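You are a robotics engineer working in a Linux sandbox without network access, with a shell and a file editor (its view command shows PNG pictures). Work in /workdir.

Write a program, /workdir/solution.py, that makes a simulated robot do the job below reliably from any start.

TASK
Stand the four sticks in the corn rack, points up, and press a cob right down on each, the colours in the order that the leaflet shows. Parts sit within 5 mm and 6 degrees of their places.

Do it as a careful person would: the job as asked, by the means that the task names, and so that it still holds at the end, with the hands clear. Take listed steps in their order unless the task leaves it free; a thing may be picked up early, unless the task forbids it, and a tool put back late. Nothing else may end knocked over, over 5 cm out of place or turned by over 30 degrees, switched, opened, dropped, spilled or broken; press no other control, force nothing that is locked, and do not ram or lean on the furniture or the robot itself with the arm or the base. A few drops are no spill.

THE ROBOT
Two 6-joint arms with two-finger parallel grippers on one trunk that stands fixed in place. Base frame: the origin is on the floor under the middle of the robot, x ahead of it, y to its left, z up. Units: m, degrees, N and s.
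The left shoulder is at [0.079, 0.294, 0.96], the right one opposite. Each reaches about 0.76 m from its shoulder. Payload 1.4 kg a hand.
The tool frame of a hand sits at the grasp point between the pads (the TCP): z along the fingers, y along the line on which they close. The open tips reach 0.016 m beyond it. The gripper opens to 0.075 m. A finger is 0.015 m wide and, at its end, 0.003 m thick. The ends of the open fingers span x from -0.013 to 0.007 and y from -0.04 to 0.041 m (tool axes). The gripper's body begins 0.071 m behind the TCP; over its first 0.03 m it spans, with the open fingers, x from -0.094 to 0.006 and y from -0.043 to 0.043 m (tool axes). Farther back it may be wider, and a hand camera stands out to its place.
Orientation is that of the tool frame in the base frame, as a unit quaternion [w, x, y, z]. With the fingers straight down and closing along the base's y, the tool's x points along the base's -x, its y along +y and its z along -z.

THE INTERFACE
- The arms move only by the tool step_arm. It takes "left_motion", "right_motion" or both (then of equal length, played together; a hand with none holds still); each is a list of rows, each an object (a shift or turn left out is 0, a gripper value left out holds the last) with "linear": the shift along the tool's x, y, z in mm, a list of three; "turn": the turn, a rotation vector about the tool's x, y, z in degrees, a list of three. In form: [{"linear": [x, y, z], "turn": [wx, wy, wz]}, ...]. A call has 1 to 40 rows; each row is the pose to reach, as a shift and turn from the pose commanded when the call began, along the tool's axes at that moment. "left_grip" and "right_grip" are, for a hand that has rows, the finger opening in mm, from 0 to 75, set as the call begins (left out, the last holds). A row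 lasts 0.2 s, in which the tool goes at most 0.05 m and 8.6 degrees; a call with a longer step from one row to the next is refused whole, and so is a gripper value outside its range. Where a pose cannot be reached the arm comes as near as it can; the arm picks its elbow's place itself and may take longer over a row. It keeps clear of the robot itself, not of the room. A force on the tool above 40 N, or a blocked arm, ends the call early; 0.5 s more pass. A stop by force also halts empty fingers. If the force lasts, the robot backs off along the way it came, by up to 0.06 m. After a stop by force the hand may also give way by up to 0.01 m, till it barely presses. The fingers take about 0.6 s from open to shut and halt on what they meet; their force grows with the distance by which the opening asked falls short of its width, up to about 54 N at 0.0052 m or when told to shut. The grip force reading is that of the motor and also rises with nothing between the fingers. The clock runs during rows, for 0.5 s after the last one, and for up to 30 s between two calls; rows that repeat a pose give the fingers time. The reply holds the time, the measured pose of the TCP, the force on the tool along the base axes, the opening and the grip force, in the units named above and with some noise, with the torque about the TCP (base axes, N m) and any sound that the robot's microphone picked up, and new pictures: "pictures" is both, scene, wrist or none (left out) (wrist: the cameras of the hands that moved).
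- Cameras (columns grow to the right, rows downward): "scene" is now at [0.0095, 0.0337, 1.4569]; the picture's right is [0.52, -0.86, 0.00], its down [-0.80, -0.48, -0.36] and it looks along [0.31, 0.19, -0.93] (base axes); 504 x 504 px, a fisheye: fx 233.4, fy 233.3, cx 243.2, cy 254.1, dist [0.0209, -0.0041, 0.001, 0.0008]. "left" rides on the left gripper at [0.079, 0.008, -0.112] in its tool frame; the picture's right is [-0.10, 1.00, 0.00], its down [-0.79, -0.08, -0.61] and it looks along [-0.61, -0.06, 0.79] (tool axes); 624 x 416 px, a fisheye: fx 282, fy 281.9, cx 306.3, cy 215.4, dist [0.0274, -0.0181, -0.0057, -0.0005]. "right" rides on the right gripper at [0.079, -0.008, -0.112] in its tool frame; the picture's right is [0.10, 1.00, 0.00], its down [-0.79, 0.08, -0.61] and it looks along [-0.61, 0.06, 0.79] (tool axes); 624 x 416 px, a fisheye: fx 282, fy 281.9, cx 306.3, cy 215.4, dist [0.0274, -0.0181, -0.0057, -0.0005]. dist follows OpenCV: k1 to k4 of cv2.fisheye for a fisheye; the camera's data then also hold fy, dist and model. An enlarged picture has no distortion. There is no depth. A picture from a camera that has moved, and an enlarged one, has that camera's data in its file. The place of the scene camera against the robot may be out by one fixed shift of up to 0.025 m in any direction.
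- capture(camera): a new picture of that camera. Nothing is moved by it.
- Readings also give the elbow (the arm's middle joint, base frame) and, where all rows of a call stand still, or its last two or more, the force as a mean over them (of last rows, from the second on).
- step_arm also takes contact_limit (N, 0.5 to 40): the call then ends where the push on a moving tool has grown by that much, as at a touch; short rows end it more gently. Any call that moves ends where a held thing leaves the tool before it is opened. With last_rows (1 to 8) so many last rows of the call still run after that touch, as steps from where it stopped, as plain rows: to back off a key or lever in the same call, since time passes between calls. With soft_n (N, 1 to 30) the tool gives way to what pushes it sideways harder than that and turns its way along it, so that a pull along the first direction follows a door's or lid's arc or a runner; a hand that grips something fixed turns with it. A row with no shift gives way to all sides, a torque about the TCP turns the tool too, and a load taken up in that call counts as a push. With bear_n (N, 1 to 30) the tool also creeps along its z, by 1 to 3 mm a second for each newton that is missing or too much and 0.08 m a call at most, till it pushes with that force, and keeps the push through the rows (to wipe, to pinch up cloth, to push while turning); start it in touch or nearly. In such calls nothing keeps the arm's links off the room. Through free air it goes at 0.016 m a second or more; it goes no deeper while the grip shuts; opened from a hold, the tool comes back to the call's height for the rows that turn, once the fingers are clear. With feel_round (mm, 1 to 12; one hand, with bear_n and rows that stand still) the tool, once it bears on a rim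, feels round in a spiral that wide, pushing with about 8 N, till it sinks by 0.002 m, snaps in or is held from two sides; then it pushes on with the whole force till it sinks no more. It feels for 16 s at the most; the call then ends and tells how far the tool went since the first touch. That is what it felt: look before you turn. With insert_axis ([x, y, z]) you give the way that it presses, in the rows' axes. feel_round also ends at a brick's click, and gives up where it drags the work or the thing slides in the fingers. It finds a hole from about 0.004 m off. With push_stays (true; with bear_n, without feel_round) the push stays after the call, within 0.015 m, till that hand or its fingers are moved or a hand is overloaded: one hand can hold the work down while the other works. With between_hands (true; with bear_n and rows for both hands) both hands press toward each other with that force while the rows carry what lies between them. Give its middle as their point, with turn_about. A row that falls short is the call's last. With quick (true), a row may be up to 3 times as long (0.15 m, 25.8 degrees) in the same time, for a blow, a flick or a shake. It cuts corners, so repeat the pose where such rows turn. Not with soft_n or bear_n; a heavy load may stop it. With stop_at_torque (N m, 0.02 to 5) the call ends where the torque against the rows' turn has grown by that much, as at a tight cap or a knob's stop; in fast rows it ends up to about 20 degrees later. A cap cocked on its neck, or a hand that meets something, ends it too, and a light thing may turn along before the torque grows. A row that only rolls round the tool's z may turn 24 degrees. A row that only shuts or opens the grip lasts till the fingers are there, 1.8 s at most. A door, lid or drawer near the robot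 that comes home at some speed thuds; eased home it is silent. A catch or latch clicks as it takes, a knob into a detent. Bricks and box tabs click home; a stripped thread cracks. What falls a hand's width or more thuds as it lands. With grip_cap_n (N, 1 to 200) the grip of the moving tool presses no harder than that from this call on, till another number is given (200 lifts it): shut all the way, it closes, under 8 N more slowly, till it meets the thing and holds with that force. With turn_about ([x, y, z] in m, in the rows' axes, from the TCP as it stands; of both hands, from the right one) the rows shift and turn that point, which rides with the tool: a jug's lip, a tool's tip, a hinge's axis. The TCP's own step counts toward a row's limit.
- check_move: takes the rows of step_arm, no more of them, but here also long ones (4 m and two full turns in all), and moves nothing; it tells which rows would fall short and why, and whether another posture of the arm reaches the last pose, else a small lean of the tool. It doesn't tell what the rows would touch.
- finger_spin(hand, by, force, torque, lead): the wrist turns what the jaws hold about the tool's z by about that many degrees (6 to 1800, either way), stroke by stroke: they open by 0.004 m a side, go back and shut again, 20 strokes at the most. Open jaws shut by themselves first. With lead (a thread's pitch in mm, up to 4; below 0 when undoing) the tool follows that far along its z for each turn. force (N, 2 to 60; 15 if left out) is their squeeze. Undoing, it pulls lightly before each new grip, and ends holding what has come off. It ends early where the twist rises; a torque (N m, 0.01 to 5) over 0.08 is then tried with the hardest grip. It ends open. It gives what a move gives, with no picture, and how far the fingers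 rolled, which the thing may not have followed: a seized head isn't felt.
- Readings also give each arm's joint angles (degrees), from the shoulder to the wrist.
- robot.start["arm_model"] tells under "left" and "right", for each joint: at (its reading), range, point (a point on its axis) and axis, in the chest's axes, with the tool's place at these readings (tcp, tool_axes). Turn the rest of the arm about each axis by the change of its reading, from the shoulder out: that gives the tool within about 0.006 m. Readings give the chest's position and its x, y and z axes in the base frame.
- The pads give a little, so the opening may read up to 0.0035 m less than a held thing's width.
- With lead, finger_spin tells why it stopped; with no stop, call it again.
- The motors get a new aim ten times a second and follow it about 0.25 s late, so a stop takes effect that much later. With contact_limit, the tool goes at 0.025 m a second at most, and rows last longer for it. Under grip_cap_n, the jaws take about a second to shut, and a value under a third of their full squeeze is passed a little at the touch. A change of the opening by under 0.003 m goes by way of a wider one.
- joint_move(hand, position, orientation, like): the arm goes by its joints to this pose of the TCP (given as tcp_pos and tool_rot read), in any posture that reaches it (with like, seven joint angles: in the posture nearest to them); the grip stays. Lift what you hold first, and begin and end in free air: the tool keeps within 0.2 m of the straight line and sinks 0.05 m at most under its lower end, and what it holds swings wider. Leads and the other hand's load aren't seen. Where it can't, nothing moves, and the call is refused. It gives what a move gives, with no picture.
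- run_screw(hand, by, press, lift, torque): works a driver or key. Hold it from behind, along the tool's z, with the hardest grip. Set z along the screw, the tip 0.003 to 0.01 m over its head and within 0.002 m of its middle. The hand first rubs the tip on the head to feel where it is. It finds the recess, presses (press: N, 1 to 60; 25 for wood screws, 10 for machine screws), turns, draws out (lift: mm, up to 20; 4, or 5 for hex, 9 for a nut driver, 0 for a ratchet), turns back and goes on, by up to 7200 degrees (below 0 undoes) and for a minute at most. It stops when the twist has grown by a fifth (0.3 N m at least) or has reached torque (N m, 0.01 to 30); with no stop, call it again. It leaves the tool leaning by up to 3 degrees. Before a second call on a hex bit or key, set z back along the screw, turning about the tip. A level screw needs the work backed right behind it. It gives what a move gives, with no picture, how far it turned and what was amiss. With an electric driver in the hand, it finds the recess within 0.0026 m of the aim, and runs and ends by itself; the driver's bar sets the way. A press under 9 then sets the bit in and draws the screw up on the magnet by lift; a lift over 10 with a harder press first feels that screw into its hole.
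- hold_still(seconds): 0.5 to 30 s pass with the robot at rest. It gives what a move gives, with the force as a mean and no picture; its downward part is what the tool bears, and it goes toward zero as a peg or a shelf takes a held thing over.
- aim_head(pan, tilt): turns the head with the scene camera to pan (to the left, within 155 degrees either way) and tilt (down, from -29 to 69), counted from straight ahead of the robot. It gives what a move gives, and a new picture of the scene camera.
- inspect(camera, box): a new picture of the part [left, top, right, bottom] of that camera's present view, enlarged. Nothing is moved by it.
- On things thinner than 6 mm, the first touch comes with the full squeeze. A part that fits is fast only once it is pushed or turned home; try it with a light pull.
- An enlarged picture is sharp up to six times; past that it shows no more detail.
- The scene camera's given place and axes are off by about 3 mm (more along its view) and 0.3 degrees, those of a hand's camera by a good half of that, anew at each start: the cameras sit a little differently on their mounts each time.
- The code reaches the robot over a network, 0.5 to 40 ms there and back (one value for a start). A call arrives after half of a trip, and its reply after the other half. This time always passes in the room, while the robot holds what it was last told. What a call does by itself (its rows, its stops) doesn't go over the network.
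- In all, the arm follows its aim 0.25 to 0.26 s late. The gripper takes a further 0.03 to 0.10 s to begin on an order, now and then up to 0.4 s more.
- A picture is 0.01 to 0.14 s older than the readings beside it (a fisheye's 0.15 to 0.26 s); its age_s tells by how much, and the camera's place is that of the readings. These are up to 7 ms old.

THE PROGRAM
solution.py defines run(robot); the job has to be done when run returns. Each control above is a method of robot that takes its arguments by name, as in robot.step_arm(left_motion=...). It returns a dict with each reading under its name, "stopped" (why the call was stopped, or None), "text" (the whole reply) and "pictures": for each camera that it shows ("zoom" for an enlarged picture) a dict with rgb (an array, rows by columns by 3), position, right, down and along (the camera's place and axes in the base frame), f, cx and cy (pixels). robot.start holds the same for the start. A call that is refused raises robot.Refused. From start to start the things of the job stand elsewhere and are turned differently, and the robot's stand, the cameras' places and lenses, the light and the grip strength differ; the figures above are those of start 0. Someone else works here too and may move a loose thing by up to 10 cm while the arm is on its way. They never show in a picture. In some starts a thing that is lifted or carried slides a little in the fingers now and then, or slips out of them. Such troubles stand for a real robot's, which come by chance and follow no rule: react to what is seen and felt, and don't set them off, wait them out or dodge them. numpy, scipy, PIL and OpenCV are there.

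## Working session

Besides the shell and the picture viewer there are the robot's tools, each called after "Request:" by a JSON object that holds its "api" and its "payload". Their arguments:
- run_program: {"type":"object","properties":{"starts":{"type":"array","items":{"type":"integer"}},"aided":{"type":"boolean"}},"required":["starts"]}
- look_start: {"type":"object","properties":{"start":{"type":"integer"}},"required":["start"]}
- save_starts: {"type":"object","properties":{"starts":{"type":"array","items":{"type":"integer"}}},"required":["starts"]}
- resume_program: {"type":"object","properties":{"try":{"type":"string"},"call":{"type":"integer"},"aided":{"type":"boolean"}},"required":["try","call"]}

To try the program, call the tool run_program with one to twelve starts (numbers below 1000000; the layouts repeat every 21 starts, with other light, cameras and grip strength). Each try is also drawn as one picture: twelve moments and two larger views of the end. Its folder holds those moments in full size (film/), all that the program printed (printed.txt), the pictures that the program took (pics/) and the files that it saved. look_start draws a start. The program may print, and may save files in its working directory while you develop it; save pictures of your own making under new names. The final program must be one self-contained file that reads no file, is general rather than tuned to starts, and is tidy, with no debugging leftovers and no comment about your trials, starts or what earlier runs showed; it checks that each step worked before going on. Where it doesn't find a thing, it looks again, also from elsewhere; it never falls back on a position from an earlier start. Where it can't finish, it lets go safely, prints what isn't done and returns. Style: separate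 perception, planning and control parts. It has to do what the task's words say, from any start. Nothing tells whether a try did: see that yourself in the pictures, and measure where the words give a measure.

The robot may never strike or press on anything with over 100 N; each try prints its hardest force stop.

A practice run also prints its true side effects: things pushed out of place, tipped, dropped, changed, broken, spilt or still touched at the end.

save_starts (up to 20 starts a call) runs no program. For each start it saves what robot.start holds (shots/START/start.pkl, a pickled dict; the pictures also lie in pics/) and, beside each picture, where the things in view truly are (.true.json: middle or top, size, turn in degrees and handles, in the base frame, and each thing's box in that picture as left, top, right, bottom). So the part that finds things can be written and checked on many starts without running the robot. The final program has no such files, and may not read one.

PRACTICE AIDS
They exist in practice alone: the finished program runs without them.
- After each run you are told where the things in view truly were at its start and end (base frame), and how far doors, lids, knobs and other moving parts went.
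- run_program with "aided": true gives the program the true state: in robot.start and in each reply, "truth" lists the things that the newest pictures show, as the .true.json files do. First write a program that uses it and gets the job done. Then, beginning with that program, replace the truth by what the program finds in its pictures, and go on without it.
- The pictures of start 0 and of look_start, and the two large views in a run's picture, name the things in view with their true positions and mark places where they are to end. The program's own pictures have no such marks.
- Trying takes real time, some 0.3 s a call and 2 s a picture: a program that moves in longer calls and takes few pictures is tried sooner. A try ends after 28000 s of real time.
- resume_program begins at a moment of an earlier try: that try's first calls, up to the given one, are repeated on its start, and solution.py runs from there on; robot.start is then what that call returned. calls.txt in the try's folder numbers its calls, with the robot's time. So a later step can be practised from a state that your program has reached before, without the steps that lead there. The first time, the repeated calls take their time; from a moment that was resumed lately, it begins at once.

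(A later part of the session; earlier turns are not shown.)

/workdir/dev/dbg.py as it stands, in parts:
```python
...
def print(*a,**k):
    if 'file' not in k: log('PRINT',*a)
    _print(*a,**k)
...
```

```bash
cd /workdir/dev; cat parts/80_job.py
```

```text
# ======================================================================================
# Control: the job
# ======================================================================================

ATTEMPTS = 12               # for each part
SETBACKS = (Trouble, np.linalg.LinAlgError)
RIGHT_DOWN = 0.004          # a part seen higher than this over its place is not right down


@dataclass(frozen=True)
class Entry:
    """How a kind of part is set in."""
    tolerance: float        # of its foot's way into the mouth
    doubt: float            # with which the cameras may tell that way
    pushes: tuple           # in N; it gets the next one till it snaps home


ENTRY = {STICK: Entry(0.0005, 0.0007, (4.0,)), COB: Entry(0.0014, 0.0025, (9.0, 11.0, 13.0))}
POISE = 0.007               # a part is lined up with its foot so high over the mouth


@dataclass
class Aim:
    """What the cameras tell of the way into a hole or on to a stick, by the working arm's readings."""
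    mouth: np.ndarray           # the point at which the held part's foot has to enter
    home: np.ndarray            # where its foot has to end
    up: np.ndarray
    doubt: float                # of the foot's place beside the mouth


def poised(tool, seat, foot, axis):
    """The tool pose, near this one, that holds a part with its foot at a point and along an axis."""
    part = tool @ seat
    return pose_of(foot, swing(part[:3, 2], axis) @ part[:3, :3]) @ inverse(seat)


class Job:
    """Takes the parts, one after the other, from where they lie to their places."""

    def __init__(self, robot):
        self.body = Body(robot)
        self.site = Site(self.body)
        self.origin = None              # the part last picked up, as it lay
        self.pressed = set()            # the places of the cobs that are right down
        self.attempts = Counter()       # by place
        self.setbacks = defaultdict(Counter)        # by place, and by the hand that was to set the part in
        self.rack_home = None           # where the rack stood before it was drawn nearer
        self.tow = None                 # the hole by which, and the shift by which, it has to be drawn nearer

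    def left_to_do(self):
        """The places, as shape and number of the hole, that are not done yet."""
        return ([(STICK, number) for number in self.site.empty_holes()]
                + [(COB, number) for number in HOLE_NUMBERS if (COB, number) not in self.pressed])

    def next_place(self):
        if self.tow and self.tow[0] in self.site.empty_holes():
            return STICK, self.tow[0]
        return next(iter(self.left_to_do()), None)

    def holder(self):
        return next((hand for hand in HANDS if self.body.load[hand]), None)

    def prepare(self):
        """Survey the table; if that fails, begin again with the head turned otherwise. Returns whether it worked."""
        for head_turn in HEAD_TURNS:
            try:
                self.site.survey(head_turn)
                self.review(None)
                return True
            except SETBACKS as trouble:
                print(f"survey: {trouble}")
                self.site = Site(self.body)
        return False

    def work(self):
        """Fill the places in their order, with a look at the result after each; a step that fails is tried again."""
        place, failed = self.next_place(), False
        while place and self.attempts[place] < ATTEMPTS:
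            self.attempts[place] += 1
            try:
                if failed:
                    self.recover(place)
                if place == self.next_place():
                    self.supply(*place)
                    self.site.park(*HANDS)
                    self.review(None)
                place, failed = self.next_place(), False
            except SETBACKS as trouble:
                print(f"{place[0].name} {place[1] + 1}: {trouble}")
                failed = True

    def review(self, unsure):
        """Look at the rack; a cob that is not seen right down has to be done again."""
        offsets = self.site.take_stock(unsure)
        self.pressed = {place for place in self.pressed if place in offsets and offsets[place][2] < RIGHT_DOWN}
        self.tow = self.needed_tow()

    def needed_tow(self):
        """How to draw the rack nearer if a place that is left to do is out of reach, or back again afterwards."""
        site, places = self.site, self.left_to_do()
        room, stretch = site.room(without=list(site.placed.values())), stretches(site.rack)
        needed = [number for _, number in places]
        far = [site.wanted(shape, number) for shape, number in places if stretch[number] > EASY_REACH]
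        if any(plan_hold(room, part)[2] < 0.1 for part in far):
            self.rack_home = site.rack if self.rack_home is None else self.rack_home
        elif (self.rack_home is None or not needed or apart(self.rack_home, site.rack) < 0.035
              or stretches(self.rack_home)[needed].max() > EASY_REACH + 0.02):
            return None
        handles = [number for number in np.flatnonzero(stretch < EASY_REACH) if (COB, number) not in site.placed]
        return plan_tow(room, site.rack, self.rack_home, handles, needed)

    def get_clear(self):
        """Take the hands out of any tight spot, an empty one first, and park them."""
        body = self.body
        for hand in sorted(HANDS, key=lambda hand: body.load[hand] is not None):
            if not body.holds(hand):
                body.load[hand] = None
                body.relax(hand)
                if body.opening(hand) < 0.05:
                    body.grip(hand, body.opening(hand) + 0.015)
            if self.site.room(hand).clearance(hand, body.joints(hand), body.opening(hand), body.load[hand]) < 0.015:
                self.site.draw_back(hand)
        self.site.park(*HANDS)

    def recover(self, place):
        """After a failed step, find out anew where everything is."""
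        self.get_clear()
        self.review(None if self.holder() else place)
        self.site.search_table()
        if self.holder() and (self.attempts[place] % 3 == 0 or place != self.next_place()):
            self.lay_down(self.holder())

    def wind_up(self):
        """Leave the hands empty and clear, and tell what is not done."""
        try:
            self.get_clear()
            if self.holder():
                self.lay_down(self.holder())
        except Trouble as trouble:
            print(trouble)
        for shape, number in self.left_to_do():
            print(f"not done: {shape.name} {number + 1}")

    def supply(self, shape, number):
        """Bring the right part to its place at a hole."""
        site, wanted = self.site, self.site.wanted(shape, number)
        if self.tow and (STICK, self.tow[0]) in site.placed:
            return self.draw_rack(*self.tow)
        if (shape, number) in site.placed:
            return self.press_again(number)
        stick = [site.placed[STICK, number]] if shape is COB else []
        setbacks = self.setbacks[shape, number]
        if self.holder() is None:
            self.fetch(wanted, stick, setbacks, whim=0.4 * (self.attempts[shape, number] // 3))
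        hand = self.hand_on(Route(site.room(without=stick), shape, wanted.pose, setbacks))
        setbacks[hand] += 1
        return self.set_in(hand, number, wanted, stick)

    def hand_on(self, route):
        """Pass the held part between the hands for as long as that gives a better hold; returns its holder."""
        for _ in range(4):
            hand = self.holder()
            load = self.body.load[hand]
            direct, onward = (rate(hand, inverse(load.seat)[None]).max() for rate in (route.direct, route.onward))
            if direct + 0.2 > onward:
                return hand
            if onward == -np.inf:
                break
            self.pass_over(hand, route)
        self.lay_down(self.holder())
        raise Trouble(f"the {load.part} needs another grip")

    # ---- picking up and laying down

    def fetch(self, wanted, stick, setbacks, whim):
        site = self.site
        for part in site.find(wanted.colour):
            route = Route(site.room(without=stick + [part]), part.shape, wanted.pose, setbacks)
            if pick := self.home_in(part, route, whim + 0.4 * site.misses(part)):
                return self.pick_up(part, pick)
        raise Trouble(f"the {wanted} is out of reach")

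    def home_in(self, part, route, whim):
        """Bring a hand before a lying part, till its camera finds it as thought; returns the pick, if there is one."""
        site = self.site
        for _ in range(3):
            pick = plan_pick(site.room_round(part), part, route, whim)
            if pick is None:
                return None
            site.park(OTHER[pick.hand])
            self.body.grip(pick.hand, WIDE_OPEN)
            site.go(pick.hand, solve_joints(pick.hand, backed(part.pose @ pick.grip, STAND_OFF)))
            if site.look_again(part, pick.hand) < 0.02:
                return pick
        raise Trouble(f"it is not clear how the {part} lies")

    def close_on(self, hand, part):
        """Shut the fingers; if they don't find the part between them, open them again."""
        self.body.grip(hand, 0.0)
        if not 1.1 * part.shape.radius < self.body.opening(hand) < 2 * part.shape.radius + 0.004:
            self.body.grip(hand, HANDLING[part.shape].opening)
            raise Trouble(f"the {hand} hand missed the {part}")

    def reach(self, hand, tool):
        """Take the open fingers straight to a pose round a part; returns how far they stay from it."""
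        body, ahead = self.body, tool[:3, 2]
        self.site.glide(hand, backed(tool, 0.045))
        body.approach(hand, backed(tool, 0.035), ahead, 0.0015)
        for longest in (0.045, 0.008):
            missing = (tool[:3, 3] - body.pose(hand)[:3, 3]) @ ahead
            if missing > 0.002:
                body.feed(hand, min(missing - 0.0005, longest) * ahead, stride=0.007)
        return apart(tool, body.pose(hand))

    def reach_down(self, part, pick):
        """Take the fingers round a lying part; where they land on something beside it, try with them closer."""
        body, site, hand = self.body, self.site, pick.hand
        for opening in (pick.opening, HANDLING[part.shape].least_opening):
            tool = above_table(part.pose @ pick.grip, opening, site.room_round(part).table)
            body.grip(hand, opening)
            if self.reach(hand, tool) < 0.008:
                return
            site.glide(hand, backed(tool, STAND_OFF))
        raise Trouble(f"something keeps the {hand} hand from the {part}")

    def pick_up(self, part, pick):
        body, site, hand = self.body, self.site, pick.hand
        try:
            self.reach_down(part, pick)
            self.close_on(hand, part)
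        except Trouble:
            site.missed.append(part.middle)
            raise
        site.lying.remove(part)
        self.origin = replace(part)
        body.set_load(hand, Load(part, inverse(body.pose(hand)) @ part.pose))
        site.draw_back(hand)
        self.look_at_load(hand, [hand])

    def lay_down(self, hand):
        body, site, load = self.body, self.site, self.body.load[hand]
        tool = plan_lay_down(site.room(hand), hand, load, self.origin)
        site.go(hand, solve_joints(hand, shifted(tool, HOVER * Z)))
        site.glide(hand, tool, stride=0.008)
        site.lying.append(body.held(hand))
        body.set_load(hand, None)
        body.grip(hand, HANDLING[load.part.shape].opening)
        site.draw_back(hand)
        site.park(hand)

    # ---- held parts

    def fit_load(self, hand, views, others=(), anchors=None):
        """Fit other parts, and a hand's load, to views of which one is that hand's; the load's seat is renewed."""
        self.site.check_move(hand, None)
        load, tool, fits = self.body.load[hand], self.body.pose(hand), []
        seat = pinched(load.seat)

        def credit(fit):
            slid = apart(fit.pose(hand) @ inverse(seat), tool)
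            return fit.agreement() + 0.1 * (fit is fits[0]) - 3 * slid

        for looseness, order in ((1.0, views), (3.0, views[::-1]), (5.0, views)):
            guess = Guess(replace(load.part, pose=tool @ seat), held_doubt(seat, looseness), hand)
            fit = Fit(order, [*others, guess], self.site.hidden, anchors)
            if not fits or Load(load.part, inverse(tool) @ fit.pose(hand)).touches_pads():
                fits.append(fit)
            if fits[-1].agreement() > (0.82 if len(views) > 1 else 0.6):
                break
        fit = max(fits, key=credit)
        if fit.agreement() > 0.6:
            load.seat = inverse(tool) @ fit.pose(hand)
        elif len(views) > 1:
            raise Trouble(f"the {load.part} in the {hand} hand cannot be made out")
        return fit

    def look_at_load(self, hand, cameras):
        ends = self.body.held(hand).ends
        return self.fit_load(hand, [self.body.look(camera, ends, margin=0.25) for camera in cameras])

    def pass_over(self, giver, route):
        body, site, taker = self.body, self.site, OTHER[giver]
        load = body.load[giver]
        part, opening = load.part, HANDLING[load.part.shape].opening
        place = np.array([np.clip(self.origin.middle[0] + 0.04, 0.42, 0.52), 0.0, site.rack[2, 3] + 0.17])
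        q, grip = plan_hand_over(site.room(), giver, load, route, place)
        site.park(taker)
        site.go(giver, q)
        body.grip(taker, WIDE_OPEN)
        site.go(taker, solve_joints(taker, backed(body.held(giver).pose @ grip, STAND_OFF)))
        fit = self.look_at_load(giver, [giver, taker])
        if fit.agreement(taker) < 0.6:
            raise Trouble(f"the {taker} hand does not see the {part}")
        if hand_gaps(part.shape, inverse(load.seat), grip) < 0.003:
            raise Trouble(f"the {part} has slid too far to be passed as planned")
        pose, giving = fit.pose(taker), body.pose(giver)
        body.grip(taker, opening)
        if self.reach(taker, pose @ grip) > 0.007 or apart(giving, body.pose(giver)) > 0.006:
            raise Trouble(f"the hands are in each other's way at the {part}")
        site.check_move(giver, None)
        self.close_on(taker, part)
        body.set_load(giver, None)
        body.set_load(taker, Load(part, inverse(body.pose(taker)) @ pose))
        body.grip(giver, opening)
        site.draw_back(giver)
        self.look_at_load(taker, [taker, giver])

    # ---- setting in

    def take_aim(self, hand, number, stick, cameras, jolted):
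        """Measure the held part against its hole, or against its stick, which leans more once it has been jolted."""
        body, site = self.body, self.site
        part, hole = body.held(hand), site.hole(number)
        sought = np.r_[part.ends, [hole + 0.02 * Z * (1 if stick else -1)]]
        views = [body.look(camera, sought, margin=0.12) for camera in cameras]
        others = [Guess(other, pose_doubt(0.0007, (1.5 if jolted else 0.6) * DEG, -STICK.seat / 2)) for other in stick]
        anchors = {view: marks for view in views if not stick and (marks := find_hole(view, hole))}
        fit = self.fit_load(hand, views, others, anchors)

        def mouth(state=None):
            return apply(fit.part_pose(others[0], state), STICK.length * Z) if stick else hole

        home = apply(fit.part_pose(others[0]), -STICK.seat / 2 * Z) - STICK.seat / 2 * Z if stick else hole
        doubt = fit.doubt_of(lambda state: (fit.part_pose(fit.guesses[-1], state)[:3, 3] - mouth(state))[:2])
        frame = fit.frame(hand)
        return Aim(apply(frame, mouth()), apply(frame, home + part.shape.seat * Z), frame[:3, 2],
                   np.sqrt(np.trace(doubt)))

    def post_watch(self, hand, number, stick, eyes):
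        """Send the other hand to where it sees the hole, or the stick's point, from another side than these eyes."""
        body, site, helper = self.body, self.site, OTHER[hand]
        mouth = site.hole(number) + (STICK.length + STICK.seat if stick else 0.0) * Z
        load = body.load[hand]
        stages = [poised(body.pose(hand), load.seat, mouth + height * Z, Z) for height in (0.03, 0.0, -0.04)]
        balls = [arm_balls(hand, solve_joints(hand, stage), WIDE_OPEN) for stage in stages]
        room = replace(site.room(without=stick), other_arm=tuple(map(np.concatenate, zip(*balls))))
        wanted = mouth + np.outer(np.linspace(-0.08 if stick else 0, load.part.shape.length, 14), Z)
        body.grip(helper, WIDE_OPEN)
        site.go_to_any(helper, watch_postures(room, helper, mouth + np.outer([0.002, 0.012], Z), wanted, eyes))

    def line_up(self, hand, number, stick, failures):
        """Bring the held part's foot just over the mouth, on the line along which the shoulder will lower it."""
        body, load = self.body, self.body.load[hand]
        entry = ENTRY[load.part.shape]
        stray = (failures > 1) * 1.5 * entry.tolerance * heading(np.float64(2.4 * failures))
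        cameras = [hand, OTHER[hand]] + ["scene"] * bool(stick)
        eyes = [apply(body.pose(hand), CAMERA_SEAT[hand])]
        self.post_watch(hand, number, stick, eyes)
        self.site.check_rack()
        for look in range(10):
            aim = self.take_aim(hand, number, stick, cameras, failures > 0)
            part, target = body.held(hand), aim.mouth + stray - 0.0005 * aim.up
            way = shoulder_swing(hand, body.pose(hand), load.seat[:3, 3])
            height = (part.at(0) - target) @ aim.up
            aside = np.linalg.norm(part.at(0) - height * way / (way @ aim.up) - target)
            sure = aim.doubt < entry.doubt * (2.2 if len(eyes) > 2 else 1.0)
            if (look and sure and aside < entry.tolerance * (1 + look / 4) and 0.001 < height < POISE + 0.005
                    and angle_between(part.axis, aim.up) < 2 * DEG):
                return aim
            if look and not sure:
                if "scene" in cameras:
                    eyes.append(apply(body.pose(OTHER[hand]), CAMERA_SEAT[OTHER[hand]]))
                    self.post_watch(hand, number, stick, eyes)
                cameras = [hand, OTHER[hand], "scene"]
            over = target + (POISE + 0.003 * (not sure)) * way / (way @ aim.up)
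            body.approach(hand, poised(body.pose(hand), load.seat, over, aim.up), -aim.up, 0.7 * entry.tolerance,
                          load.seat[:3, 3], rounds=4)
        raise Trouble(f"the {load.part} cannot be lined up")

    def enter(self, hand, aim):
        """Lower the part's foot into the mouth; if it lands beside it, lift it again."""
        body, seat, over = self.body, self.body.load[hand].seat, self.body.pose(hand)
        body.dip(hand, seat[:3, 3], (body.held(hand).at(0) - aim.mouth) @ aim.up + 0.003)
        body.feed(hand, -0.012 * aim.up, stride=0.002)
        self.site.check_move(hand, None)
        entered = (aim.mouth - body.held(hand).at(0)) @ aim.up > 0.0075
        if not entered:
            self.site.glide(hand, shifted(over, 0.005 * aim.up), stride=0.01)
        return entered

    def press(self, hand):
        """Push the held part down; returns whether it was heard to snap home."""
        body, load, snaps = self.body, self.body.load[hand], self.body.snaps
        for force in ENTRY[load.part.shape].pushes:
            if body.snaps == snaps:
                body.push(hand, -force * Z, load.seat[:3, 3])
        return body.snaps > snaps

    def let_go(self, hand):
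        shape, self.body.load[hand] = self.body.load[hand].part.shape, None
        self.body.grip(hand, HANDLING[shape].opening)
        self.site.draw_back(hand)

    def set_in(self, hand, number, wanted, stick):
        body, site, load = self.body, self.site, self.body.load[hand]
        tools, _ = best_placing(site.room(without=stick), hand, inverse(load.seat)[None], wanted.shape, wanted.pose)
        site.park(OTHER[hand])
        site.go(hand, solve_joints(hand, shifted(tools[0], HOVER * Z)))
        for failures in range(6):
            aim = self.line_up(hand, number, stick, failures)
            if self.enter(hand, aim):
                break
        else:
            raise Trouble(f"the {wanted} does not go in")
        home = poised(body.pose(hand), load.seat, aim.home, aim.up)
        body.feed(hand, home[:3, 3] - body.pose(hand)[:3, 3])
        snapped = self.press(hand)
        if not snapped and (body.held(hand).at(0) - aim.home) @ aim.up > 0.006:
            site.glide(hand, shifted(home, 0.052 * aim.up), stride=0.008)
            raise Trouble(f"the {wanted} does not go right down")
        site.placed[wanted.shape, number] = wanted
        if stick and snapped:
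            self.pressed.add((COB, number))
        self.let_go(hand)

    # ---- parts that stand in the rack

    def take_hold(self, shape, number):
        """Close a hand on a part that stands in the rack; returns that hand."""
        body, site = self.body, self.site
        if self.holder():
            self.lay_down(self.holder())
        part = site.placed[shape, number]
        hand, tool, score = plan_hold(site.room(without=[part, site.placed[STICK, number]]), part)
        if score <= 0:
            raise Trouble(f"the {part} is out of reach")
        body.grip(hand, WIDE_OPEN)
        site.go(hand, solve_joints(hand, backed(tool, STAND_OFF)))
        fit = site.fit_standing(part, [site.look_at_rack(hand), site.look_at_rack("scene")])
        if fit is None:
            raise Trouble(f"the {part} is not seen in the rack")
        seen = fit.pose(hand)
        body.grip(hand, HANDLING[shape].opening)
        if self.reach(hand, seen @ inverse(part.pose) @ tool) > 0.008:
            raise Trouble(f"something keeps the {hand} hand from the {part}")
        self.close_on(hand, part)
        body.load[hand] = Load(replace(part), inverse(body.pose(hand)) @ seen)
        return hand

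    def press_again(self, number):
        """Press down a cob that is on its stick already."""
        hand = self.take_hold(COB, number)
        self.press(hand)
        self.pressed.add((COB, number))
        self.let_go(hand)

    def draw_rack(self, number, shift):
        """Slide the rack by one of its sticks."""
        body, hand = self.body, self.take_hold(STICK, number)
        goal = body.pose(hand)[:3, 3] + shift
        for _ in range(3):
            missing = goal - body.pose(hand)[:3, 3]
            if np.linalg.norm(missing) > 0.003 and apart(body.read_pose(hand), body.aim[hand]) < LONGEST_LEAD:
                body.feed(hand, missing, stride=0.003)
        self.press(hand)
        self.let_go(hand)


def run(robot):
    job = Job(robot)
    if job.prepare():
        job.work()
    job.wind_up()
```

Request:
{"api": "run_program", "payload": {"starts": [1000,1001,1002,1003,1004,1005,1006,1007,1008,1009,1010,1011], "aided": false}}

```text
start 1000: the program ran to its end; ended at 1454 s after 1186 calls; force stops 0; side effects: none; picture: runs/052_start1000/film.png
truly, at the start (base frame, m): corn rack middle [0.7, 0.13, 0.762], turned -90.0 degrees; corn stick middle [0.537, -0.104, 0.759], turned -69.0 degrees; corn stick middle [0.549, -0.136, 0.759], turned -69.0 degrees; corn stick middle [0.561, -0.168, 0.759], turned -69.0 degrees; corn stick middle [0.573, -0.2, 0.759], turned -69.0 degrees; yellow corn cob middle [0.516, 0.166, 0.765], turned -94.0 degrees; purple corn cob middle [0.527, 0.32, 0.765], turned -94.0 degrees; white corn cob middle [0.511, 0.09, 0.765], turned -94.0 degrees; red corn cob middle [0.522, 0.243, 0.765], turned -94.0 degrees; cob tray middle [0.519, 0.205, 0.747], turned -94.0 degrees; stick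 rest middle [0.552, -0.153, 0.748], turned -69.0 degrees
truly, at the end (base frame, m): corn rack middle [0.7, 0.13, 0.762], turned -90.0 degrees; corn stick middle [0.701, 0.233, 0.812], turned 5.0 degrees; corn stick middle [0.702, 0.166, 0.812], turned -54.0 degrees; corn stick middle [0.698, 0.096, 0.812], turned -17.0 degrees; corn stick middle [0.701, 0.025, 0.812], turned 79.0 degrees; yellow corn cob middle [0.705, 0.229, 0.912], turned -111.0 degrees; purple corn cob middle [0.706, 0.169, 0.912], turned -86.0 degrees; white corn cob middle [0.694, 0.097, 0.912], turned -84.0 degrees; red corn cob middle [0.705, 0.026, 0.912], turned -84.0 degrees; stick rest middle [0.552, -0.152, 0.748], turned -69.0 degrees; cob tray middle [0.519, 0.205, 0.747], turned -94.0 degrees
stick 4: the stick cannot be lined up
stick 4: the stick cannot be lined up

start 1001: the program ran to its end; ended at 966 s after 806 calls; force stops 0; side effects: none; picture: runs/052_start1001/film.png
truly, at the start (base frame, m): corn rack middle [0.591, 0.176, 0.762], turned -90.0 degrees; corn stick middle [0.463, -0.019, 0.759], turned -79.0 degrees; corn stick middle [0.47, -0.052, 0.759], turned -79.0 degrees; corn stick middle [0.476, -0.085, 0.759], turned -79.0 degrees; corn stick middle [0.482, -0.119, 0.759], turned -79.0 degrees; yellow corn cob middle [0.404, 0.178, 0.765], turned -89.0 degrees; purple corn cob middle [0.401, 0.332, 0.765], turned -89.0 degrees; white corn cob middle [0.406, 0.101, 0.765], turned -89.0 degrees; red corn cob middle [0.403, 0.255, 0.765], turned -89.0 degrees; cob tray middle [0.404, 0.216, 0.747], turned -89.0 degrees; stick rest middle [0.47, -0.069, 0.748], turned -79.0 degrees
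truly, at the end (base frame, m): corn rack middle [0.591, 0.176, 0.762], turned -90.0 degrees; corn stick middle [0.592, 0.283, 0.812], turned -34.0 degrees; corn stick middle [0.589, 0.212, 0.812], turned -41.0 degrees; corn stick middle [0.593, 0.142, 0.812], turned -51.0 degrees; corn stick middle [0.593, 0.072, 0.812], turned -64.0 degrees; yellow corn cob middle [0.595, 0.287, 0.912], turned -96.0 degrees; purple corn cob middle [0.586, 0.216, 0.912], turned -80.0 degrees; white corn cob middle [0.597, 0.145, 0.912], turned -71.0 degrees; red corn cob middle [0.597, 0.073, 0.912], turned -84.0 degrees; cob tray middle [0.404, 0.216, 0.747], turned -89.0 degrees; stick rest middle [0.47, -0.07, 0.748], turned -79.0 degrees

start 1002: the program ran to its end; ended at 1161 s after 957 calls; force stops 0; side effects: none; picture: runs/052_start1002/film.png
truly, at the start (base frame, m): corn rack middle [0.599, 0.12, 0.762], turned -90.0 degrees; corn stick middle [0.52, -0.068, 0.759], turned -90.0 degrees; corn stick middle [0.52, -0.102, 0.759], turned -90.0 degrees; corn stick middle [0.52, -0.136, 0.759], turned -90.0 degrees; corn stick middle [0.52, -0.17, 0.759], turned -90.0 degrees; yellow corn cob middle [0.408, 0.189, 0.765], turned -96.0 degrees; purple corn cob middle [0.423, 0.343, 0.765], turned -96.0 degrees; white corn cob middle [0.4, 0.113, 0.765], turned -96.0 degrees; red corn cob middle [0.416, 0.266, 0.765], turned -96.0 degrees; cob tray middle [0.412, 0.228, 0.747], turned -96.0 degrees; stick rest middle [0.517, -0.119, 0.748], turned -90.0 degrees
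truly, at the end (base frame, m): corn rack middle [0.599, 0.12, 0.762], turned -90.0 degrees; corn stick middle [0.598, 0.223, 0.812], turned -50.0 degrees; corn stick middle [0.601, 0.153, 0.812], turned -55.0 degrees; corn stick middle [0.597, 0.083, 0.812], turned 4.0 degrees; corn stick middle [0.597, 0.013, 0.812], turned -78.0 degrees; yellow corn cob middle [0.594, 0.22, 0.912], turned -86.0 degrees; purple corn cob middle [0.605, 0.15, 0.912], turned -82.0 degrees; white corn cob middle [0.594, 0.079, 0.912], turned -70.0 degrees; red corn cob middle [0.595, 0.01, 0.912], turned -62.0 degrees; cob tray middle [0.412, 0.228, 0.747], turned -96.0 degrees; stick rest middle [0.517, -0.119, 0.748], turned -90.0 degrees
cob 1: the yellow cob has slipped out of the left hand
cob 1: the yellow cob has slipped out of the left hand

start 1003: the program ran to its end; ended at 1059 s after 841 calls; force stops 0; side effects: none; picture: runs/052_start1003/film.png
truly, at the start (base frame, m): corn rack middle [0.638, 0.124, 0.762], turned -92.0 degrees; corn stick middle [0.498, -0.029, 0.759], turned -124.0 degrees; corn stick middle [0.479, -0.057, 0.759], turned -124.0 degrees; corn stick middle [0.46, -0.085, 0.759], turned -124.0 degrees; corn stick middle [0.441, -0.114, 0.759], turned -124.0 degrees; yellow corn cob middle [0.464, 0.185, 0.765], turned -90.0 degrees; purple corn cob middle [0.463, 0.339, 0.765], turned -90.0 degrees; white corn cob middle [0.465, 0.108, 0.765], turned -90.0 degrees; red corn cob middle [0.464, 0.262, 0.765], turned -90.0 degrees; stick rest middle [0.467, -0.07, 0.748], turned -124.0 degrees; cob tray middle [0.464, 0.223, 0.747], turned -90.0 degrees
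truly, at the end (base frame, m): corn rack middle [0.638, 0.124, 0.762], turned -92.0 degrees; corn stick middle [0.643, 0.23, 0.812], turned -162.0 degrees; corn stick middle [0.641, 0.16, 0.812], turned -144.0 degrees; corn stick middle [0.635, 0.09, 0.812], turned -162.0 degrees; corn stick middle [0.635, 0.02, 0.812], turned -113.0 degrees; yellow corn cob middle [0.647, 0.233, 0.912], turned -103.0 degrees; purple corn cob middle [0.644, 0.164, 0.912], turned -86.0 degrees; white corn cob middle [0.631, 0.094, 0.912], turned -69.0 degrees; red corn cob middle [0.635, 0.02, 0.912], turned 95.0 degrees; cob tray middle [0.464, 0.223, 0.747], turned -90.0 degrees; stick rest middle [0.467, -0.069, 0.748], turned -124.0 degrees
cob 4: the red cob is not where it was

start 1004: the program ran to its end; ended at 1021 s after 834 calls; force stops 0; side effects: none; picture: runs/052_start1004/film.png
truly, at the start (base frame, m): corn rack middle [0.7, 0.03, 0.762], turned -90.0 degrees; corn stick middle [0.548, -0.166, 0.759], turned -91.0 degrees; corn stick middle [0.547, -0.199, 0.759], turned -91.0 degrees; corn stick middle [0.546, -0.233, 0.759], turned -91.0 degrees; corn stick middle [0.546, -0.267, 0.759], turned -91.0 degrees; yellow corn cob middle [0.518, 0.083, 0.765], turned -86.0 degrees; purple corn cob middle [0.508, 0.236, 0.765], turned -86.0 degrees; white corn cob middle [0.523, 0.006, 0.765], turned -86.0 degrees; red corn cob middle [0.513, 0.159, 0.765], turned -86.0 degrees; cob tray middle [0.515, 0.121, 0.747], turned -86.0 degrees; stick rest middle [0.544, -0.216, 0.748], turned -91.0 degrees
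truly, at the end (base frame, m): corn rack middle [0.7, 0.03, 0.762], turned -90.0 degrees; corn stick middle [0.699, 0.136, 0.812], turned -68.0 degrees; corn stick middle [0.702, 0.063, 0.812], turned -19.0 degrees; corn stick middle [0.698, -0.004, 0.812], turned -18.0 degrees; corn stick middle [0.699, -0.075, 0.812], turned -85.0 degrees; yellow corn cob middle [0.695, 0.14, 0.912], turned -86.0 degrees; purple corn cob middle [0.706, 0.06, 0.912], turned -84.0 degrees; white corn cob middle [0.694, -0.001, 0.912], turned -77.0 degrees; red corn cob middle [0.697, -0.075, 0.912], turned -88.0 degrees; stick rest middle [0.544, -0.216, 0.748], turned -91.0 degrees

start 1005: the program ran to its end; ended at 1657 s after 1367 calls; force stops 0; side effects: none; picture: runs/052_start1005/film.png
truly, at the start (base frame, m): corn rack middle [0.746, 0.072, 0.762], turned -88.0 degrees; corn stick middle [0.506, -0.07, 0.759], turned -54.0 degrees; corn stick middle [0.526, -0.097, 0.759], turned -54.0 degrees; corn stick middle [0.545, -0.125, 0.759], turned -54.0 degrees; corn stick middle [0.565, -0.153, 0.759], turned -54.0 degrees; yellow corn cob middle [0.561, 0.126, 0.765], turned -92.0 degrees; purple corn cob middle [0.566, 0.28, 0.765], turned -92.0 degrees; white corn cob middle [0.558, 0.049, 0.765], turned -92.0 degrees; red corn cob middle [0.563, 0.203, 0.765], turned -92.0 degrees; stick rest middle [0.533, -0.113, 0.748], turned -54.0 degrees; cob tray middle [0.562, 0.164, 0.747], turned -92.0 degrees
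truly, at the end (base frame, m): corn rack middle [0.746, 0.072, 0.762], turned -88.0 degrees; corn stick middle [0.744, 0.179, 0.812], turned -3.0 degrees; corn stick middle [0.743, 0.109, 0.812], turned -7.0 degrees; corn stick middle [0.746, 0.036, 0.812], turned -20.0 degrees; corn stick middle [0.748, -0.031, 0.812], turned -61.0 degrees; yellow corn cob middle [0.747, 0.183, 0.912], turned -77.0 degrees; purple corn cob middle [0.74, 0.112, 0.912], turned -86.0 degrees; white corn cob middle [0.742, 0.032, 0.912], turned -75.0 degrees; red corn cob middle [0.745, -0.029, 0.912], turned -180.0 degrees; stick rest middle [0.533, -0.113, 0.748], turned -54.0 degrees
cob 3: the white cob does not go in

start 1006: the program ran to its end; ended at 1034 s after 864 calls; force stops 0; side effects: none; picture: runs/052_start1006/film.png
truly, at the start (base frame, m): corn rack middle [0.7, 0.03, 0.762], turned -90.0 degrees; corn stick middle [0.536, -0.136, 0.759], turned -108.0 degrees; corn stick middle [0.526, -0.168, 0.759], turned -108.0 degrees; corn stick middle [0.515, -0.201, 0.759], turned -108.0 degrees; corn stick middle [0.505, -0.233, 0.759], turned -108.0 degrees; yellow corn cob middle [0.523, 0.088, 0.765], turned -90.0 degrees; purple corn cob middle [0.523, 0.242, 0.765], turned -90.0 degrees; white corn cob middle [0.522, 0.011, 0.765], turned -90.0 degrees; red corn cob middle [0.523, 0.165, 0.765], turned -90.0 degrees; cob tray middle [0.523, 0.126, 0.747], turned -90.0 degrees; stick rest middle [0.518, -0.184, 0.748], turned -108.0 degrees
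truly, at the end (base frame, m): corn rack middle [0.7, 0.03, 0.762], turned -90.0 degrees; corn stick middle [0.701, 0.137, 0.812], turned -3.0 degrees; corn stick middle [0.702, 0.063, 0.812], turned -17.0 degrees; corn stick middle [0.698, -0.007, 0.812], turned 2.0 degrees; corn stick middle [0.701, -0.075, 0.812], turned -77.0 degrees; yellow corn cob middle [0.705, 0.14, 0.912], turned -89.0 degrees; purple corn cob middle [0.706, 0.06, 0.912], turned -85.0 degrees; white corn cob middle [0.695, -0.011, 0.912], turned -83.0 degrees; red corn cob middle [0.704, -0.075, 0.912], turned -92.0 degrees; stick rest middle [0.518, -0.184, 0.748], turned -108.0 degrees

start 1007: the program ran to its end; ended at 1087 s after 904 calls; force stops 0; side effects: none; picture: runs/052_start1007/film.png
truly, at the start (base frame, m): corn rack middle [0.747, 0.092, 0.762], turned -92.0 degrees; corn stick middle [0.554, -0.063, 0.759], turned -110.0 degrees; corn stick middle [0.543, -0.095, 0.759], turned -110.0 degrees; corn stick middle [0.531, -0.127, 0.759], turned -110.0 degrees; corn stick middle [0.52, -0.159, 0.759], turned -110.0 degrees; yellow corn cob middle [0.555, 0.14, 0.765], turned -96.0 degrees; purple corn cob middle [0.571, 0.293, 0.765], turned -96.0 degrees; white corn cob middle [0.547, 0.063, 0.765], turned -96.0 degrees; red corn cob middle [0.563, 0.216, 0.765], turned -96.0 degrees; stick rest middle [0.534, -0.11, 0.748], turned -110.0 degrees; cob tray middle [0.559, 0.178, 0.747], turned -96.0 degrees
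truly, at the end (base frame, m): corn rack middle [0.747, 0.092, 0.762], turned -92.0 degrees; corn stick middle [0.748, 0.199, 0.812], turned -13.0 degrees; corn stick middle [0.746, 0.129, 0.812], turned -11.0 degrees; corn stick middle [0.744, 0.056, 0.812], turned -19.0 degrees; corn stick middle [0.742, -0.014, 0.812], turned -52.0 degrees; yellow corn cob middle [0.745, 0.202, 0.912], turned -115.0 degrees; purple corn cob middle [0.743, 0.132, 0.912], turned -84.0 degrees; white corn cob middle [0.74, 0.053, 0.912], turned -79.0 degrees; red corn cob middle [0.738, -0.015, 0.912], turned -96.0 degrees; stick rest middle [0.534, -0.11, 0.748], turned -110.0 degrees

start 1008: the program ran to its end; ended at 1113 s after 942 calls; force stops 0; side effects: none; picture: runs/052_start1008/film.png
truly, at the start (base frame, m): corn rack middle [0.7, 0.052, 0.762], turned -90.0 degrees; corn stick middle [0.555, -0.131, 0.759], turned -91.0 degrees; corn stick middle [0.554, -0.165, 0.759], turned -91.0 degrees; corn stick middle [0.553, -0.199, 0.759], turned -91.0 degrees; corn stick middle [0.552, -0.233, 0.759], turned -91.0 degrees; yellow corn cob middle [0.516, 0.13, 0.765], turned -90.0 degrees; purple corn cob middle [0.516, 0.284, 0.765], turned -90.0 degrees; white corn cob middle [0.515, 0.053, 0.765], turned -90.0 degrees; red corn cob middle [0.516, 0.207, 0.765], turned -90.0 degrees; cob tray middle [0.516, 0.169, 0.747], turned -90.0 degrees; stick rest middle [0.551, -0.182, 0.748], turned -91.0 degrees
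truly, at the end (base frame, m): corn rack middle [0.7, 0.052, 0.762], turned -90.0 degrees; corn stick middle [0.698, 0.159, 0.812], turned 6.0 degrees; corn stick middle [0.699, 0.086, 0.812], turned 0.0 degrees; corn stick middle [0.702, 0.019, 0.812], turned -30.0 degrees; corn stick middle [0.703, -0.051, 0.812], turned -79.0 degrees; yellow corn cob middle [0.695, 0.163, 0.912], turned -89.0 degrees; purple corn cob middle [0.696, 0.082, 0.912], turned -84.0 degrees; white corn cob middle [0.705, 0.023, 0.912], turned -74.0 degrees; red corn cob middle [0.706, -0.05, 0.912], turned -90.0 degrees; stick rest middle [0.551, -0.182, 0.748], turned -91.0 degrees
cob 1: the yellow cob has slipped out of the left hand

start 1009: the program ran to its end; ended at 1013 s after 834 calls; force stops 0; side effects: none; picture: runs/052_start1009/film.png
truly, at the start (base frame, m): corn rack middle [0.587, 0.151, 0.762], turned -91.0 degrees; corn stick middle [0.507, -0.093, 0.759], turned -64.0 degrees; corn stick middle [0.522, -0.123, 0.759], turned -64.0 degrees; corn stick middle [0.537, -0.154, 0.759], turned -64.0 degrees; corn stick middle [0.551, -0.185, 0.759], turned -64.0 degrees; yellow corn cob middle [0.408, 0.194, 0.765], turned -88.0 degrees; purple corn cob middle [0.404, 0.348, 0.765], turned -88.0 degrees; white corn cob middle [0.411, 0.117, 0.765], turned -88.0 degrees; red corn cob middle [0.406, 0.271, 0.765], turned -88.0 degrees; cob tray middle [0.407, 0.233, 0.747], turned -88.0 degrees; stick rest middle [0.527, -0.14, 0.748], turned -64.0 degrees
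truly, at the end (base frame, m): corn rack middle [0.586, 0.151, 0.762], turned -91.0 degrees; corn stick middle [0.589, 0.258, 0.812], turned -1.0 degrees; corn stick middle [0.588, 0.187, 0.812], turned -51.0 degrees; corn stick middle [0.584, 0.117, 0.812], turned -55.0 degrees; corn stick middle [0.583, 0.046, 0.812], turned -68.0 degrees; yellow corn cob middle [0.592, 0.262, 0.912], turned -96.0 degrees; purple corn cob middle [0.592, 0.191, 0.912], turned -70.0 degrees; white corn cob middle [0.581, 0.12, 0.912], turned -86.0 degrees; red corn cob middle [0.58, 0.045, 0.912], turned -68.0 degrees; cob tray middle [0.407, 0.233, 0.747], turned -88.0 degrees; stick rest middle [0.527, -0.14, 0.748], turned -64.0 degrees

start 1010: the program ran to its end; ended at 934 s after 763 calls; force stops 0; side effects: none; picture: runs/052_start1010/film.png
truly, at the start (base frame, m): corn rack middle [0.584, 0.101, 0.762], turned -88.0 degrees; corn stick middle [0.516, -0.116, 0.759], turned -120.0 degrees; corn stick middle [0.499, -0.146, 0.759], turned -120.0 degrees; corn stick middle [0.482, -0.175, 0.759], turned -120.0 degrees; corn stick middle [0.465, -0.205, 0.759], turned -120.0 degrees; yellow corn cob middle [0.409, 0.198, 0.765], turned -90.0 degrees; purple corn cob middle [0.41, 0.352, 0.765], turned -90.0 degrees; white corn cob middle [0.408, 0.121, 0.765], turned -90.0 degrees; red corn cob middle [0.409, 0.275, 0.765], turned -90.0 degrees; cob tray middle [0.409, 0.237, 0.747], turned -90.0 degrees; stick rest middle [0.488, -0.159, 0.748], turned -120.0 degrees
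truly, at the end (base frame, m): corn rack middle [0.584, 0.101, 0.762], turned -88.0 degrees; corn stick middle [0.581, 0.204, 0.812], turned -39.0 degrees; corn stick middle [0.584, 0.138, 0.812], turned -137.0 degrees; corn stick middle [0.584, 0.065, 0.812], turned -112.0 degrees; corn stick middle [0.589, -0.003, 0.812], turned -61.0 degrees; yellow corn cob middle [0.585, 0.201, 0.912], turned -101.0 degrees; purple corn cob middle [0.587, 0.142, 0.912], turned -56.0 degrees; white corn cob middle [0.584, 0.061, 0.912], turned -54.0 degrees; red corn cob middle [0.591, -0.002, 0.912], turned -60.0 degrees; cob tray middle [0.409, 0.237, 0.747], turned -90.0 degrees; stick rest middle [0.488, -0.16, 0.748], turned -120.0 degrees

start 1011: the program ran to its end; ended at 1064 s after 899 calls; force stops 0; side effects: none; picture: runs/052_start1011/film.png
truly, at the start (base frame, m): corn rack middle [0.75, 0.08, 0.762], turned -90.0 degrees; corn stick middle [0.536, -0.105, 0.759], turned -78.0 degrees; corn stick middle [0.543, -0.138, 0.759], turned -78.0 degrees; corn stick middle [0.55, -0.171, 0.759], turned -78.0 degrees; corn stick middle [0.557, -0.205, 0.759], turned -78.0 degrees; yellow corn cob middle [0.57, 0.113, 0.765], turned -84.0 degrees; purple corn cob middle [0.554, 0.266, 0.765], turned -84.0 degrees; white corn cob middle [0.578, 0.036, 0.765], turned -84.0 degrees; red corn cob middle [0.562, 0.19, 0.765], turned -84.0 degrees; stick rest middle [0.543, -0.155, 0.748], turned -78.0 degrees; cob tray middle [0.566, 0.151, 0.747], turned -84.0 degrees
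truly, at the end (base frame, m): corn rack middle [0.75, 0.08, 0.762], turned -90.0 degrees; corn stick middle [0.748, 0.183, 0.812], turned -18.0 degrees; corn stick middle [0.748, 0.113, 0.812], turned -8.0 degrees; corn stick middle [0.748, 0.046, 0.812], turned -10.0 degrees; corn stick middle [0.748, -0.025, 0.812], turned -71.0 degrees; yellow corn cob middle [0.744, 0.18, 0.912], turned -67.0 degrees; purple corn cob middle [0.745, 0.11, 0.912], turned -82.0 degrees; white corn cob middle [0.745, 0.05, 0.912], turned 80.0 degrees; red corn cob middle [0.745, -0.025, 0.912], turned -166.0 degrees; stick rest middle [0.543, -0.155, 0.748], turned -78.0 degrees
cob 3: the white cob is not where it was
```

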